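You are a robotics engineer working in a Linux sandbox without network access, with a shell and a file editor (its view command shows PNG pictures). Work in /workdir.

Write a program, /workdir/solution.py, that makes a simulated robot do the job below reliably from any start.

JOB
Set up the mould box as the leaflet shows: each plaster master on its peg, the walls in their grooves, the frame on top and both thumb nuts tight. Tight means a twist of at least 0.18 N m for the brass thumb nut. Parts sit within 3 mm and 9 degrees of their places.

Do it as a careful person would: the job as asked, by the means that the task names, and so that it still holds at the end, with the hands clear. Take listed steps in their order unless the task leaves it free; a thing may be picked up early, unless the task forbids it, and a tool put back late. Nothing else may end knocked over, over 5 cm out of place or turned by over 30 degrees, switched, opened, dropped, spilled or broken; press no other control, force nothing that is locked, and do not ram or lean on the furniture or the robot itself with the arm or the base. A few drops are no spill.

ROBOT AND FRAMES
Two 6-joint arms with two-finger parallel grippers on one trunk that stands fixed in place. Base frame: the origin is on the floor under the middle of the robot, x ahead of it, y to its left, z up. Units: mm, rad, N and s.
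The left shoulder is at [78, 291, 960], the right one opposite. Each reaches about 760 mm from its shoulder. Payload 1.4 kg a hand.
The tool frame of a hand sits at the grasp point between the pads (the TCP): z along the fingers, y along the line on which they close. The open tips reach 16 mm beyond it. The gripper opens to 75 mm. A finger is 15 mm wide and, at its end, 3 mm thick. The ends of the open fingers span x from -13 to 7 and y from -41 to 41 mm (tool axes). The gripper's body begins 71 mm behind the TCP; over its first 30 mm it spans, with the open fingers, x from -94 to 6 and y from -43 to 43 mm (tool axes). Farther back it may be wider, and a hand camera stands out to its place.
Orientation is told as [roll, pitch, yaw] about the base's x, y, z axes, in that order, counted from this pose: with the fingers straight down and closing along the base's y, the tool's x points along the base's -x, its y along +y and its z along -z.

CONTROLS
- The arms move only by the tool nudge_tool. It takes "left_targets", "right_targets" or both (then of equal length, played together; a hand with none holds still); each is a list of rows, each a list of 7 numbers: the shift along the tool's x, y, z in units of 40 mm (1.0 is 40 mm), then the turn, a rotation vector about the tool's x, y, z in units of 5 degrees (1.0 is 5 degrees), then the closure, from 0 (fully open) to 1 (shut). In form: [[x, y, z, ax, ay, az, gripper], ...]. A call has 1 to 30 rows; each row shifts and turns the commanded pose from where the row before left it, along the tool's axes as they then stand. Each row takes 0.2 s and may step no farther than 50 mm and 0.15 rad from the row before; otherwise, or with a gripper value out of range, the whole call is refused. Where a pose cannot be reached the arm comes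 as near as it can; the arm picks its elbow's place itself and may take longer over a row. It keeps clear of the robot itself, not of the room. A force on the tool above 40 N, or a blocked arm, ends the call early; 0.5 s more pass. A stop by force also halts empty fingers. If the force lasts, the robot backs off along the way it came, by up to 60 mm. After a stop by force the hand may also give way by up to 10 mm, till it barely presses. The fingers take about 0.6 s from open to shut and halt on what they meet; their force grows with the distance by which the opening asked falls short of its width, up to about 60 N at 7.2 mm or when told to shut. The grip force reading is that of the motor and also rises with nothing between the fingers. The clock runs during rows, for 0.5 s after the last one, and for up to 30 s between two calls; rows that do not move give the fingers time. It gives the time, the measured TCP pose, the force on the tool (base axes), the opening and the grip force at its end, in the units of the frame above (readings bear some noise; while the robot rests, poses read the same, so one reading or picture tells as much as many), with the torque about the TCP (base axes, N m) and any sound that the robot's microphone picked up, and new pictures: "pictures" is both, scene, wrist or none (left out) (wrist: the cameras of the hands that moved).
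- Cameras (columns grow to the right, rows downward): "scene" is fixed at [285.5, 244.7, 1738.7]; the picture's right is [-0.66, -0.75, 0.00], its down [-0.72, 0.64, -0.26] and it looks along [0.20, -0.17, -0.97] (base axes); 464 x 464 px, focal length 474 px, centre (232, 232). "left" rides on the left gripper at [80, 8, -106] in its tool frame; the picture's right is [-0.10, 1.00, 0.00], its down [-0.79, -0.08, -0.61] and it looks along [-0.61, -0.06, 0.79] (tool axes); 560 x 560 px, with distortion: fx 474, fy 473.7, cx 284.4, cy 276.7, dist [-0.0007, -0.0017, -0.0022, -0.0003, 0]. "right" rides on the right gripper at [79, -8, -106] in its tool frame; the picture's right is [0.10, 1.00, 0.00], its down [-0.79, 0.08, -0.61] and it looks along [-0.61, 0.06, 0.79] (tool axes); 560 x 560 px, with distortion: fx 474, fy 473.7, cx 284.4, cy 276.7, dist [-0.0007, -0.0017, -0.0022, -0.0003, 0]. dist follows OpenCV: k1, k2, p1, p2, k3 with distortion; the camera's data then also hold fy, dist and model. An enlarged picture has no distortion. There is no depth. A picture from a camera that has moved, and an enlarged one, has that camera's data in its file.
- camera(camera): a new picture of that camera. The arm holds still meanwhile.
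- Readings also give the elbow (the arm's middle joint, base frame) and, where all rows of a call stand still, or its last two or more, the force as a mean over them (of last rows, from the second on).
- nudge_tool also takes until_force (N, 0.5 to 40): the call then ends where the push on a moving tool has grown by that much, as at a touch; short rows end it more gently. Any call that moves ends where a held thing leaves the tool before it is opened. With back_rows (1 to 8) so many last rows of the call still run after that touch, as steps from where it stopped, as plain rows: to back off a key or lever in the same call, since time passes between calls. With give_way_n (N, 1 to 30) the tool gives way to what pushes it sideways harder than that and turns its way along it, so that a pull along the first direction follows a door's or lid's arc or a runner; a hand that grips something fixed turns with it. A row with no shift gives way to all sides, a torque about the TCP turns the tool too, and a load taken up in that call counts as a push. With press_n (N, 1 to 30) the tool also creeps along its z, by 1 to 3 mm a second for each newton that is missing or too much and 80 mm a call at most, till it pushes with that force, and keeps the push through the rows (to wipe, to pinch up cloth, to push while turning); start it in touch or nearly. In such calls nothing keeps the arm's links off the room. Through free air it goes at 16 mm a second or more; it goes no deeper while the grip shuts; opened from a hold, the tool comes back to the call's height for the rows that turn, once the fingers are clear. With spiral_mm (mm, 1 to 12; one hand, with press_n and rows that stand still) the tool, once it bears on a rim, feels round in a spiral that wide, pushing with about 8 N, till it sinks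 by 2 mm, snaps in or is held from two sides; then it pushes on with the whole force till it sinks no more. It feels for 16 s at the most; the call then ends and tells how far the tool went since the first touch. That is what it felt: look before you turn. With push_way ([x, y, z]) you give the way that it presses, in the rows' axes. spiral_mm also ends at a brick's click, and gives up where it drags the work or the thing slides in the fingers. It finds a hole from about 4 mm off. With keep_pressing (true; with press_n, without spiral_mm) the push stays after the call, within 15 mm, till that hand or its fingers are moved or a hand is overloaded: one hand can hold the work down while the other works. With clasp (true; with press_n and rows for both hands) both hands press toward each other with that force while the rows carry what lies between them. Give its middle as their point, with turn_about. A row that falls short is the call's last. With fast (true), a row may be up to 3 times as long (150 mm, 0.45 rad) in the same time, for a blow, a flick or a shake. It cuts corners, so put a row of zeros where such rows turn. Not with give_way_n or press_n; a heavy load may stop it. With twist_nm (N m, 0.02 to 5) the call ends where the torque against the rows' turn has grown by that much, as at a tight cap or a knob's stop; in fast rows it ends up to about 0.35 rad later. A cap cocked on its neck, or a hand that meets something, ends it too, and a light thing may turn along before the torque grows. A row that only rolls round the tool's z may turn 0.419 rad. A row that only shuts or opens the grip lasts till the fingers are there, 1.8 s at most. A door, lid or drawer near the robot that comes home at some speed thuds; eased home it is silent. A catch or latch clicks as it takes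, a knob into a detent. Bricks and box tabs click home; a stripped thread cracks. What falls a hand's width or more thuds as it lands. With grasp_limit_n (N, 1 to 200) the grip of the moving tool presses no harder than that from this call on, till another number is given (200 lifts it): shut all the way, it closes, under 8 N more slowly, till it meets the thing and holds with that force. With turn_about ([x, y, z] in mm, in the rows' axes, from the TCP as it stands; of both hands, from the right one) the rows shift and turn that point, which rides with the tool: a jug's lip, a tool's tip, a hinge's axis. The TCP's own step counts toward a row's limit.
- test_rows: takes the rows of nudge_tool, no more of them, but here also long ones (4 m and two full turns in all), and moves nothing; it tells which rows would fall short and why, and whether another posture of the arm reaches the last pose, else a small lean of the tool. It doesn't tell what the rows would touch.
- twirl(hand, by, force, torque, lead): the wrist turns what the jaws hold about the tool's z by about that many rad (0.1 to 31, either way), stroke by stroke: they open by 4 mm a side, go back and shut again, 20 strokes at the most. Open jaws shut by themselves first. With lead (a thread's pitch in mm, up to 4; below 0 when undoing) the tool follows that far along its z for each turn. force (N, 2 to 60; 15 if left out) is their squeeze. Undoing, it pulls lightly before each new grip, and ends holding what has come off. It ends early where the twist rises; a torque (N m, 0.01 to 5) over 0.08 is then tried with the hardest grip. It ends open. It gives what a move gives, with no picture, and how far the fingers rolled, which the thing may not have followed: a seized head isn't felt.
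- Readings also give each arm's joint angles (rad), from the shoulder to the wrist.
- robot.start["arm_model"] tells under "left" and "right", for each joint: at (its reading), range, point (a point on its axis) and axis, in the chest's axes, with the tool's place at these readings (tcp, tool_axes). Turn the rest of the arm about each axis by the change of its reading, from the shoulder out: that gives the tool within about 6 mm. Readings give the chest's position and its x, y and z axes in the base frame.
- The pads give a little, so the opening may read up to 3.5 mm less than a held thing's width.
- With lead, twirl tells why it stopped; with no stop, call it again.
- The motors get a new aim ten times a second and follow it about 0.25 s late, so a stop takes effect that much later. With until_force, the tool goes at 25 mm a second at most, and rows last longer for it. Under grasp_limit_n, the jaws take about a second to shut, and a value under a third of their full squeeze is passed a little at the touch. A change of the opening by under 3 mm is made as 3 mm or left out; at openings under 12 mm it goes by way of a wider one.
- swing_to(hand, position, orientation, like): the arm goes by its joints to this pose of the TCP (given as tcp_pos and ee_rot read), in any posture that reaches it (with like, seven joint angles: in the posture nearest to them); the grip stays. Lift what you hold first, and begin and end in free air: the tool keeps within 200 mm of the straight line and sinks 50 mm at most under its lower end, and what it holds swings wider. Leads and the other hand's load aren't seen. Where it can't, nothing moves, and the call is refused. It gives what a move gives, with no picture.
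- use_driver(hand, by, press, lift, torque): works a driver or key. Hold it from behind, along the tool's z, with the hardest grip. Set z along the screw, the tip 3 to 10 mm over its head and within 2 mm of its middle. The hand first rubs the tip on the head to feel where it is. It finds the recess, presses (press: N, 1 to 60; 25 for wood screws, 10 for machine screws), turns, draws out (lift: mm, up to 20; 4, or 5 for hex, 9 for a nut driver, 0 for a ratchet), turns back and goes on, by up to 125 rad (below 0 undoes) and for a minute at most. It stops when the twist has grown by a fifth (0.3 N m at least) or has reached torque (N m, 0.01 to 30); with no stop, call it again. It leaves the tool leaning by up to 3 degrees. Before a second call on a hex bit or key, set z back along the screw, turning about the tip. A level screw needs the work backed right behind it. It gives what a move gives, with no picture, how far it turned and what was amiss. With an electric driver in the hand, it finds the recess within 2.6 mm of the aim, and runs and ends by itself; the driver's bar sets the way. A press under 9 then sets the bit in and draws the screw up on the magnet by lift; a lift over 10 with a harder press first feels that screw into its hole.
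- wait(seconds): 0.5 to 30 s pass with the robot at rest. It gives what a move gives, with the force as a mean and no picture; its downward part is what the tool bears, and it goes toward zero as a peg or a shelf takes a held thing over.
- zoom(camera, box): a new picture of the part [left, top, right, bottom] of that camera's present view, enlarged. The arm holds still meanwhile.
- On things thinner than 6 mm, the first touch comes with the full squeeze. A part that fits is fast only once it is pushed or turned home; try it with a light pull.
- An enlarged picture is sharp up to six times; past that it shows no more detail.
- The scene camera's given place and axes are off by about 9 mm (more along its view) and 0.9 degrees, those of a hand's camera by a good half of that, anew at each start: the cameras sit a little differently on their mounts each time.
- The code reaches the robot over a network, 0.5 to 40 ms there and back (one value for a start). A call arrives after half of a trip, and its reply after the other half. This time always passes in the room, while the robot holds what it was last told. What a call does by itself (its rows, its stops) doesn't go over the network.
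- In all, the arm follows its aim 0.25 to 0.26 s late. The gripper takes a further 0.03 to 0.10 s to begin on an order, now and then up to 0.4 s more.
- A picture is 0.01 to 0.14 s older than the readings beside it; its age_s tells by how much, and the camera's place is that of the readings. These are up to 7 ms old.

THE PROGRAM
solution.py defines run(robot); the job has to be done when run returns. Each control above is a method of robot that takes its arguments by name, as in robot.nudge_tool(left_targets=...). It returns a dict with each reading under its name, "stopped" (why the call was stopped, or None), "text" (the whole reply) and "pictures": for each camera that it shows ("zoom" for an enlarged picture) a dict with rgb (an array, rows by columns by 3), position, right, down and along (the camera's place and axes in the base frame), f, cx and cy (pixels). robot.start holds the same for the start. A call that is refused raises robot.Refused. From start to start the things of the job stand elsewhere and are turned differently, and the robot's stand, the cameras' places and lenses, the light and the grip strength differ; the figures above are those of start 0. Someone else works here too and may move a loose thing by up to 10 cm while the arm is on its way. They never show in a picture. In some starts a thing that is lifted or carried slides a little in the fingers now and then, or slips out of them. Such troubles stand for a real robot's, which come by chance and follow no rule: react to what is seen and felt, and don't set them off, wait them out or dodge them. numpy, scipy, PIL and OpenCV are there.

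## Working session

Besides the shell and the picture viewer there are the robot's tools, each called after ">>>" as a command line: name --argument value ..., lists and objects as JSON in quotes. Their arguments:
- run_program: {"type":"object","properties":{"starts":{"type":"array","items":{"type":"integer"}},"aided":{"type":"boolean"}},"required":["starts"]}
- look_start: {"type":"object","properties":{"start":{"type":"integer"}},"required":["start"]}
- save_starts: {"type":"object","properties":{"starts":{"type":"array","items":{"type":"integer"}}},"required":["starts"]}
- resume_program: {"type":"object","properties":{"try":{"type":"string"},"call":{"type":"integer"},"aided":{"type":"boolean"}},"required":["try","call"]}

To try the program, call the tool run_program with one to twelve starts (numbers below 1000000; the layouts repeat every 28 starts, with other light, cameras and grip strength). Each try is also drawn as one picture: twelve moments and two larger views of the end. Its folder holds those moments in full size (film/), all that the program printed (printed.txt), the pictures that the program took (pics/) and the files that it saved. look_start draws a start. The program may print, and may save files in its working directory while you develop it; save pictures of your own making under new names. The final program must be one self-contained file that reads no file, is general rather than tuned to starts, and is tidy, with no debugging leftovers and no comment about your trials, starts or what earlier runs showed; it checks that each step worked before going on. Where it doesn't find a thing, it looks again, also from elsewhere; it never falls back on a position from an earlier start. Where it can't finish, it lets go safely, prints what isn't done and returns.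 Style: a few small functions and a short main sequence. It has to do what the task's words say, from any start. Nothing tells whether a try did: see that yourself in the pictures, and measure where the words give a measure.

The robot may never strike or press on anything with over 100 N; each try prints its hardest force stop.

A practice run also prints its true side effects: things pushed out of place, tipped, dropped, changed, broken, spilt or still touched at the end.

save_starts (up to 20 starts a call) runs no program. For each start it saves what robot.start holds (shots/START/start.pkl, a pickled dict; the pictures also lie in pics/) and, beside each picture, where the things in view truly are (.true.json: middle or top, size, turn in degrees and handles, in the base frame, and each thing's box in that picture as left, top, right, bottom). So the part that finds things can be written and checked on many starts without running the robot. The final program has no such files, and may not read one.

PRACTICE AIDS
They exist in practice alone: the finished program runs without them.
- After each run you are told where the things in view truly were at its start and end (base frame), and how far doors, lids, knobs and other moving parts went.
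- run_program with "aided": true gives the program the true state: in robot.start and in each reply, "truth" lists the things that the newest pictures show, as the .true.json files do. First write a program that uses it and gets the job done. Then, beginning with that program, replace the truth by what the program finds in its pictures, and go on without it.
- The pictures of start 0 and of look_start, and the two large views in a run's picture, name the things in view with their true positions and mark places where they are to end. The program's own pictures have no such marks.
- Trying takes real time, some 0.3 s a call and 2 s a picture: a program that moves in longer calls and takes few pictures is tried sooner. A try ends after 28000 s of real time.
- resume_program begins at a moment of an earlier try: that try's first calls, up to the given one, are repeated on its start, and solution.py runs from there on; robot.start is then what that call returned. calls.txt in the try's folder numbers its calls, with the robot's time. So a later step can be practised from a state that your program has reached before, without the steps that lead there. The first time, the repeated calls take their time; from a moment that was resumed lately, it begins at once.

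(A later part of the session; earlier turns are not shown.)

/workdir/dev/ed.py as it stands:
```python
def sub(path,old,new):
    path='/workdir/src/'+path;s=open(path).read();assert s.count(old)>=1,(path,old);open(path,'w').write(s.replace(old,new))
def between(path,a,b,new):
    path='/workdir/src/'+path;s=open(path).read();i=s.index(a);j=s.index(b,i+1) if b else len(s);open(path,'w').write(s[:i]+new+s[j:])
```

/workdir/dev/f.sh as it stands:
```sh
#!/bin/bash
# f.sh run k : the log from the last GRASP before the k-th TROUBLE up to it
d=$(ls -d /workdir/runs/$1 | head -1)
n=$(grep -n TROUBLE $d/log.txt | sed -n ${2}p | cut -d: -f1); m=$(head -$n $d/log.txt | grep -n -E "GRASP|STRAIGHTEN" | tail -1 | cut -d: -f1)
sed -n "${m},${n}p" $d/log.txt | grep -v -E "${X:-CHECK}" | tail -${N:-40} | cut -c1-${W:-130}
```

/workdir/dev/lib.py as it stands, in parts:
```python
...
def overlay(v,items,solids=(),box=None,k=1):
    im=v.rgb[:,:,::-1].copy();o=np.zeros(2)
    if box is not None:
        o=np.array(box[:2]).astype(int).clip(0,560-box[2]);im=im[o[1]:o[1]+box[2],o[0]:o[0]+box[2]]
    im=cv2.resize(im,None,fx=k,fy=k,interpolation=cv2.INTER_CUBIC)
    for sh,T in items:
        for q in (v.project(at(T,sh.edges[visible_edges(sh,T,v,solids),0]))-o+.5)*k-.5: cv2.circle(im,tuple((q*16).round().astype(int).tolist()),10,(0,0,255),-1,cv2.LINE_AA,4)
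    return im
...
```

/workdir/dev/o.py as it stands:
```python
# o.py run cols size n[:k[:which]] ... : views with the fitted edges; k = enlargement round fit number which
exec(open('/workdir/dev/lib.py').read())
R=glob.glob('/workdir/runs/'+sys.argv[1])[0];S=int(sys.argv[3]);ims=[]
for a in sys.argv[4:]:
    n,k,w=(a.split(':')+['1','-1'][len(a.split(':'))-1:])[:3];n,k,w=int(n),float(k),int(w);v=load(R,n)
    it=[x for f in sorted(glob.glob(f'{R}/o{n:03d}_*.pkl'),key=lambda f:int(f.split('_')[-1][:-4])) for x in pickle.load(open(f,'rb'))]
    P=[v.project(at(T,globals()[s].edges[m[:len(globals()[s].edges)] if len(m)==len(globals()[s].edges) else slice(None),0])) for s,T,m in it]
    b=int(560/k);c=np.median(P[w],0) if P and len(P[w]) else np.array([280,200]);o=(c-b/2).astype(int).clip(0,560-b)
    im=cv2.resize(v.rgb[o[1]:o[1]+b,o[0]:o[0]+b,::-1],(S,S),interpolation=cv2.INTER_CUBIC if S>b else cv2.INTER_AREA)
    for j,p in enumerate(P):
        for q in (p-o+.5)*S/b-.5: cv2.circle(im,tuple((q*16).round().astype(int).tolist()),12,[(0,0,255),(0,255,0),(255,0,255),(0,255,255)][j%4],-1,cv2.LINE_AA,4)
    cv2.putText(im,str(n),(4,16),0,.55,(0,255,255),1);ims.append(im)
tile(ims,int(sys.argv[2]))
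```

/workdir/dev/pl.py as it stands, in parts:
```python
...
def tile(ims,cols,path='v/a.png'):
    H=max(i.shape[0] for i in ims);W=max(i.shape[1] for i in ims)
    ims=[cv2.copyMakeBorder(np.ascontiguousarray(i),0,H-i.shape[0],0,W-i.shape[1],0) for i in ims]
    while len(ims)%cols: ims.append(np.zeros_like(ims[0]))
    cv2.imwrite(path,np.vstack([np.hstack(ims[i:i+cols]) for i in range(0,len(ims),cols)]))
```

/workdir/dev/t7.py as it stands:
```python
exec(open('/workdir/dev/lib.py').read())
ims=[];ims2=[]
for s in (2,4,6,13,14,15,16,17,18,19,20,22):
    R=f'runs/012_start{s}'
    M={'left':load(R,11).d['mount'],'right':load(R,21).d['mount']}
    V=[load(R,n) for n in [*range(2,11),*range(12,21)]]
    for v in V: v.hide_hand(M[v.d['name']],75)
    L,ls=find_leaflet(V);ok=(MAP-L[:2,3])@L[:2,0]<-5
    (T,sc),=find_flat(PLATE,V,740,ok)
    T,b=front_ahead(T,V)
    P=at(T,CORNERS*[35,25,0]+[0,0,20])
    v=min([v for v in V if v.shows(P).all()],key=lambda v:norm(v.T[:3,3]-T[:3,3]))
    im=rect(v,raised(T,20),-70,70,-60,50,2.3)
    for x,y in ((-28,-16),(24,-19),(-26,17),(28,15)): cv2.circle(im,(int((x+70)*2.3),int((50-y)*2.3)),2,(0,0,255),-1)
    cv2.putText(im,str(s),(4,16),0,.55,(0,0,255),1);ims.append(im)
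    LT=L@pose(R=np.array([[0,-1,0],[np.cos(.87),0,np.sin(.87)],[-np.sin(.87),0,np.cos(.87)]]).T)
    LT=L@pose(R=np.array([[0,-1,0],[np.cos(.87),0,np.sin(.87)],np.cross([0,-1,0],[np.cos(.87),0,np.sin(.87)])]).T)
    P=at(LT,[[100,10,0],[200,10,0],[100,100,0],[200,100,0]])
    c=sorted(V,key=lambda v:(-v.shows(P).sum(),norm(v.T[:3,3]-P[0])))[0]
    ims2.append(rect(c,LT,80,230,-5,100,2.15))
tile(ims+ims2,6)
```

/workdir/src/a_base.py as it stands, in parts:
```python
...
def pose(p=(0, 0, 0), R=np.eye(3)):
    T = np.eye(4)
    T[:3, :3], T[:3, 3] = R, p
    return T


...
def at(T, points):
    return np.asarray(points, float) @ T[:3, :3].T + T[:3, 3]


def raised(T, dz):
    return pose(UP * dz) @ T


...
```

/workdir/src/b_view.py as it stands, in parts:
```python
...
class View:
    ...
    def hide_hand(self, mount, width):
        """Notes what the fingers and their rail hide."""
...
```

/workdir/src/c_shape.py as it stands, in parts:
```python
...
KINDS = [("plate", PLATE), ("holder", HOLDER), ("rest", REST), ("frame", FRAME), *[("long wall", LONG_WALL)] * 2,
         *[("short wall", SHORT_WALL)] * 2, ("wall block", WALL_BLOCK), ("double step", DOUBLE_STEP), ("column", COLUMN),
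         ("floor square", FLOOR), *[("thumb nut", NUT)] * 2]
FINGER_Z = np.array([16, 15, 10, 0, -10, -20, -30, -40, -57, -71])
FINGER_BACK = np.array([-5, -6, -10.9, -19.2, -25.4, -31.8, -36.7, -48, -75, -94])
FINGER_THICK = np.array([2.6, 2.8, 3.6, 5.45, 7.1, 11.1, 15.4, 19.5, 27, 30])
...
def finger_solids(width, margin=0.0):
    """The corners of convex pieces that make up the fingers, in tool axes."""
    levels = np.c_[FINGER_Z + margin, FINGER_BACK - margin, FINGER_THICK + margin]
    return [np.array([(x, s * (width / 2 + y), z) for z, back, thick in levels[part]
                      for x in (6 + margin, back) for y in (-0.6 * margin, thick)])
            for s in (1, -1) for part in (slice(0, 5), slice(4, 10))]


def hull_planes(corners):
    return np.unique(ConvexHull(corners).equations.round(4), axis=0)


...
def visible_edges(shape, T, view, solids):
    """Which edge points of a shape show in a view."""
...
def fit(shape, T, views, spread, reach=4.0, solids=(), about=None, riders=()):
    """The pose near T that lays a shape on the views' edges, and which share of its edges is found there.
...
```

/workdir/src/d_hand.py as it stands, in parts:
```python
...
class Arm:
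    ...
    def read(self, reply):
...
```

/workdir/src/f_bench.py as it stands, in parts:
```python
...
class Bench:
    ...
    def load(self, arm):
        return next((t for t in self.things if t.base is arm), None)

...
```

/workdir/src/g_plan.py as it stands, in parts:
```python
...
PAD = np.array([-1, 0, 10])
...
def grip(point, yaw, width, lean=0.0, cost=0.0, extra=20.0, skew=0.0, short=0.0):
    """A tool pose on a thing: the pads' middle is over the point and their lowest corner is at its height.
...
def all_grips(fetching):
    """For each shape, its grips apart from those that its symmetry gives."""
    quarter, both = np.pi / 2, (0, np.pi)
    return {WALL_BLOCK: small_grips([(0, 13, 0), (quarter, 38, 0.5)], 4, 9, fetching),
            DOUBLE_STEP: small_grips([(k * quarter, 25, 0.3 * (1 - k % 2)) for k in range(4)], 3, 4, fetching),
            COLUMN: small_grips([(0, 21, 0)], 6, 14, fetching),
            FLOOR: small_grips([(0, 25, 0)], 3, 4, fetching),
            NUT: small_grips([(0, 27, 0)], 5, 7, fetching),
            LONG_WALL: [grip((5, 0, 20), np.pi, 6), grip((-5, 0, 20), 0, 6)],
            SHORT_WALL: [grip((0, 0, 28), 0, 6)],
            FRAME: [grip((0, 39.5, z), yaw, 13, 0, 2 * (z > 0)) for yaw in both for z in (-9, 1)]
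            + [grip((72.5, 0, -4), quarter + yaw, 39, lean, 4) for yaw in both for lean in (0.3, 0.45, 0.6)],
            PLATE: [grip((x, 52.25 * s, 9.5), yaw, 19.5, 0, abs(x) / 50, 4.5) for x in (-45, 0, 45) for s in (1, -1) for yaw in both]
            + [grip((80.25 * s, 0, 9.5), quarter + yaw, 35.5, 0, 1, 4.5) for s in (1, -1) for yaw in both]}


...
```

```bash
cd /workdir && sed -e '/^res={}/,$d' dev/t6.py > dev/t7.py && cat >> dev/t7.py <<'E'
ims=[]
for R,n,name in cases:
    if name=='frame': continue
    v=load(R,n);v.hide_hand(v.d['mount'],v.width);sh=dict(KINDS)[name]
    it=[x for f in sorted(glob.glob(f'{R}/o{n:03d}_*.pkl'),key=lambda f:int(f.split('_')[-1][:-4])) for x in pickle.load(open(f,'rb'))]
    T0=it[0][1];pad=v.d['tool']@pose(PAD)
    sc=[fit(sh,raised(T0,dz),[v],(1,.3,.01,.008,.03,.015),2.5,(),pad)[1] for dz in (-6,-3,-1.5,0,1.5,3,6)]
    vis=visible_edges(sh,T0,v,());x=(at(inv(v.d['tool']),at(T0,sh.edges[vis,0])))[:,0];end=abs(sh.edges[vis,1,1])>.9
    print(R[5:],n,name[:5],v.d['name'],np.array(sc),vis.sum(),(end&(x>0)).sum(),(end&(x<0)).sum())
    if len(ims)<8: ims.append(overlay(v,[(sh,T0)])[:500,190:370])
tile(ims,8)
E
OMP_NUM_THREADS=1 timeout 550 python3 dev/t7.py 7
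```

```text
022_start0 78 long  left [0.88 0.93 0.95 0.95 0.94 0.91 0.85] 92 18 0
022_start0 88 long  left [0.72 0.77 0.74 0.74 0.74 0.74 0.73] 95 18 0
022_start0 116 short left [0.85 0.87 0.9  0.88 0.86 0.85 0.85] 91 32 4
022_start0 126 short left [0.67 0.88 0.87 0.85 0.85 0.84 0.79] 95 32 4
022_start11 117 long  left [0.81 0.85 0.83 0.82 0.8  0.77 0.74] 114 34 0
022_start3 59 long  left [0.82 0.89 0.89 0.89 0.88 0.85 0.77] 108 34 0
022_start7 62 long  left [0.78 0.89 0.96 0.96 0.91 0.72 0.6 ] 94 18 14
022_start7 93 short left [0.79 0.84 0.86 0.97 0.85 0.83 0.75] 106 32 12
022_start9 73 long  left [0.81 0.82 0.82 0.83 0.81 0.79 0.77] 87 18 0
022_start9 87 short left [0.75 0.76 0.76 0.83 0.76 0.76 0.7 ] 96 32 8
022_start9 102 short left [0.8  0.79 0.8  0.87 0.78 0.78 0.73] 99 32 8
023_start0 77 long  left [0.75 0.8  0.83 0.84 0.83 0.79 0.73] 110 34 0
023_start13 71 long  left [0.73 0.82 0.85 0.86 0.85 0.81 0.71] 83 18 0
023_start13 81 short left [0.83 0.84 0.85 0.84 0.81 0.8  0.72] 95 32 4
023_start7 68 long  left [0.72 0.85 0.94 0.96 0.91 0.83 0.64] 78 18 12
023_start7 87 short left [0.76 0.83 0.87 0.96 0.87 0.86 0.77] 106 32 12
023_start9 104 long  left [0.83 0.84 0.82 0.84 0.81 0.8  0.78] 86 18 1
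023_start9 114 long  left [0.82 0.81 0.83 0.82 0.81 0.81 0.8 ] 91 18 0
```

View /workdir/v/a.png

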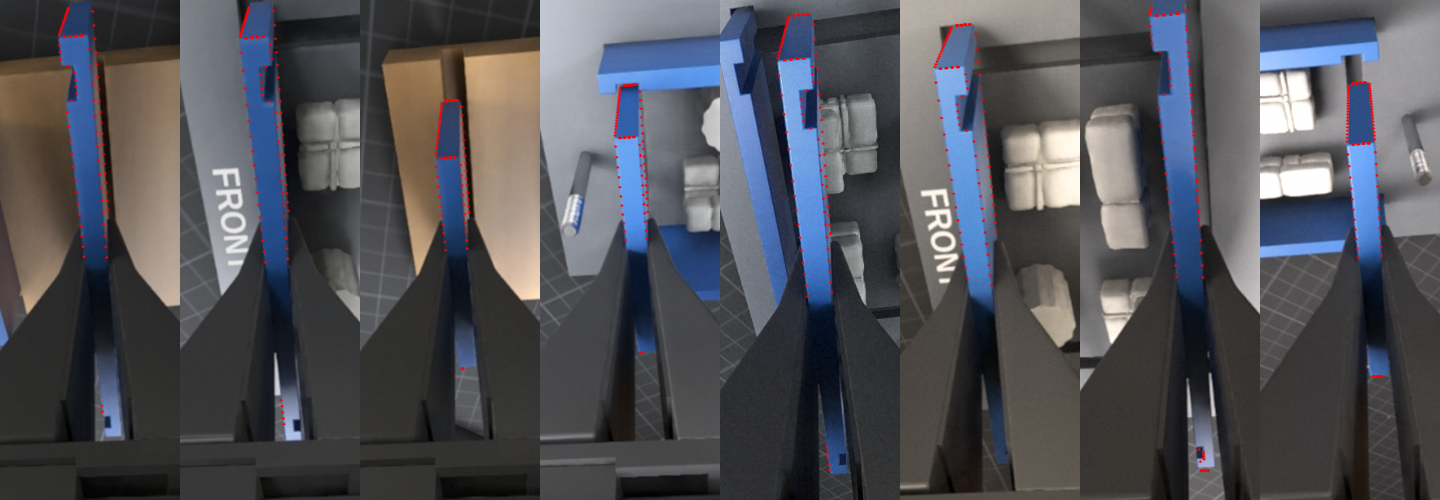

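```bash
cd /workdir && python3 - <<'E'
exec(open('/workdir/dev/ed.py').read())
sub('c_shape.py','for y in (-0.6 * margin, thick)])','for y in (1.5 * margin, thick)])')
sub('c_shape.py','"""The corners of convex pieces that make up the fingers, in tool axes."""','"""The corners of convex pieces that make up the fingers, in tool axes; a margin spares the gap between them."""')
sub('g_plan.py','[grip((5, 0, 20), np.pi, 6), grip((-5, 0, 20), 0, 6)]','[grip((5, 0, 23), np.pi, 6), grip((-5, 0, 23), 0, 6)]')
E
OMP_NUM_THREADS=1 timeout 550 python3 dev/t7.py 7;OMP_NUM_THREADS=1 timeout 550 python3 dev/t6.py 2
```

```text
022_start0 78 long  left [0.64 0.72 0.75 0.77 0.77 0.74 0.69] 130 18 1
022_start0 88 long  left [0.63 0.69 0.7  0.69 0.65 0.63 0.6 ] 124 18 0
022_start0 116 short left [0.58 0.69 0.78 0.73 0.69 0.68 0.69] 130 32 16
022_start0 126 short left [0.56 0.79 0.72 0.69 0.65 0.68 0.64] 140 32 16
022_start11 117 long  left [0.6  0.63 0.66 0.73 0.61 0.59 0.55] 177 34 18
022_start3 59 long  left [0.75 0.84 0.84 0.84 0.81 0.78 0.66] 135 34 0
022_start7 62 long  left [0.57 0.65 0.68 0.55 0.67 0.5  0.44] 185 18 18
022_start7 93 short left [0.57 0.73 0.74 0.86 0.74 0.72 0.55] 142 32 16
022_start9 73 long  left [0.59 0.68 0.68 0.67 0.63 0.62 0.62] 129 18 2
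022_start9 87 short left [0.57 0.6  0.61 0.7  0.6  0.62 0.56] 148 32 16
022_start9 102 short left [0.6  0.62 0.63 0.7  0.62 0.62 0.58] 145 32 16
023_start0 77 long  left [0.61 0.67 0.69 0.7  0.69 0.64 0.56] 147 34 1
023_start13 71 long  left [0.59 0.71 0.77 0.77 0.73 0.64 0.61] 129 18 12
023_start13 81 short left [0.69 0.7  0.74 0.75 0.66 0.64 0.58] 138 32 16
023_start7 68 long  left [0.57 0.67 0.72 0.74 0.7  0.63 0.47] 131 18 18
023_start7 87 short left [0.55 0.71 0.74 0.84 0.75 0.74 0.58] 142 32 16
023_start9 104 long  left [0.59 0.7  0.69 0.68 0.64 0.65 0.63] 131 18 2
023_start9 114 long  left [0.6  0.68 0.67 0.67 0.63 0.64 0.62] 134 18 2
long wall 37 median [0.39 1.98 2.96 0.44 1.06] share>2mm [0.   0.49 0.54 0.16 0.11]
short wall 29 median [0.33 0.33 0.56 0.33 0.59] share>2mm [0.03 0.03 0.14 0.03 0.14]
frame 4 median [0.15 0.34 0.71 0.18 0.42] share>2mm [0. 0. 0. 0. 0.]
```

```bash
cd /workdir && python3 - <<'E'
exec(open('/workdir/dev/ed.py').read())
between('c_shape.py','def finger_solids(','def hull_planes(','''def finger_solids(width, margin=0.0):
    """The corners of convex pieces that make up the fingers, in tool axes; behind the pads they stand farther apart."""
    levels = np.c_[FINGER_Z + margin, FINGER_BACK - margin, FINGER_THICK + margin]
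    return [np.array([(x, s * (width / 2 + y), z) for z, back, thick in levels[part]
                      for x in (6 + margin, back) for y in (inner * margin, thick)])
            for s in (1, -1) for part, inner in ((slice(0, 7), -0.6), (slice(6, 10), 1.2))]


''')
E
OMP_NUM_THREADS=1 timeout 550 python3 dev/t7.py 7;OMP_NUM_THREADS=1 timeout 550 python3 dev/t6.py 2
```

```text
022_start0 78 long  left [0.82 0.89 0.92 0.94 0.93 0.9  0.85] 99 18 1
022_start0 88 long  left [0.68 0.74 0.74 0.75 0.74 0.74 0.72] 98 18 0
022_start0 116 short left [0.67 0.84 0.88 0.86 0.83 0.78 0.8 ] 95 32 8
022_start0 126 short left [0.65 0.88 0.84 0.73 0.81 0.81 0.74] 99 32 8
022_start11 117 long  left [0.71 0.75 0.76 0.83 0.73 0.7  0.65] 132 34 12
022_start3 59 long  left [0.79 0.88 0.9  0.89 0.88 0.83 0.73] 115 34 0
022_start7 62 long  left [0.76 0.9  0.96 0.96 0.92 0.65 0.53] 105 18 18
022_start7 93 short left [0.76 0.81 0.83 0.97 0.82 0.8  0.72] 106 32 12
022_start9 73 long  left [0.71 0.81 0.83 0.82 0.8  0.75 0.75] 93 18 0
022_start9 87 short left [0.72 0.76 0.73 0.84 0.73 0.75 0.67] 100 32 12
022_start9 102 short left [0.77 0.79 0.8  0.87 0.75 0.75 0.7 ] 99 32 8
023_start0 77 long  left [0.69 0.76 0.79 0.83 0.82 0.78 0.73] 117 34 1
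023_start13 71 long  left [0.67 0.77 0.86 0.86 0.81 0.73 0.71] 96 18 8
023_start13 81 short left [0.8  0.81 0.83 0.83 0.78 0.76 0.67] 99 32 8
023_start7 68 long  left [0.71 0.85 0.94 0.96 0.91 0.84 0.59] 89 18 18
023_start7 87 short left [0.76 0.83 0.87 0.96 0.87 0.86 0.75] 106 32 12
023_start9 104 long  left [0.78 0.82 0.83 0.85 0.79 0.79 0.78] 93 18 2
023_start9 114 long  left [0.69 0.81 0.82 0.82 0.82 0.8  0.78] 97 18 0
long wall 37 median [0.35 1.85 3.01 0.49 1.05] share>2mm [0.   0.43 0.57 0.19 0.19]
short wall 29 median [0.25 0.37 0.49 0.32 0.44] share>2mm [0.03 0.07 0.17 0.1  0.07]
frame 4 median [0.16 0.38 0.74 0.17 0.43] share>2mm [0. 0. 0. 0. 0.]
```

View /workdir/v/a.png

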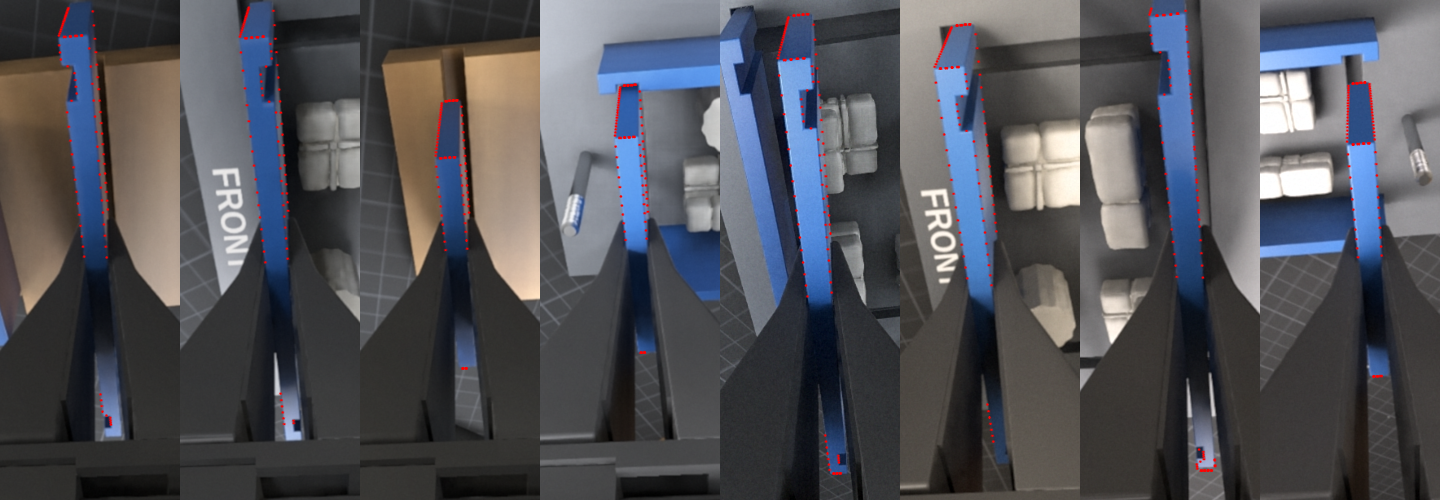

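```bash
cd /workdir && N=12 X="pulse|CHECK| go " dev/f.sh 023_start9 3; n=$(N=12 dev/f.sh 023_start9 3 | grep VIEW | tail -1 | awk '{print $3}'); python3 dev/o.py 023_start9 2 560 $n
```

```text
422 STRAIGHTEN long wall 0.15
423 left carry (240,380,960) h 841.47 room 13.56 miss (2.9,-1.2,-2.1)
424 right carry (317,35,855) h 855.0 room 25.0 miss (0.8,-1.8,-3)
425  VIEW 125  (0.7,-2.8,-1.5)
425  sight plate (-0.2,0,0) (0,0,0) s 0.45 T[0.2,-0.2,0.0 y-0 t0]
425 TROUBLE the plate is not where it was
```

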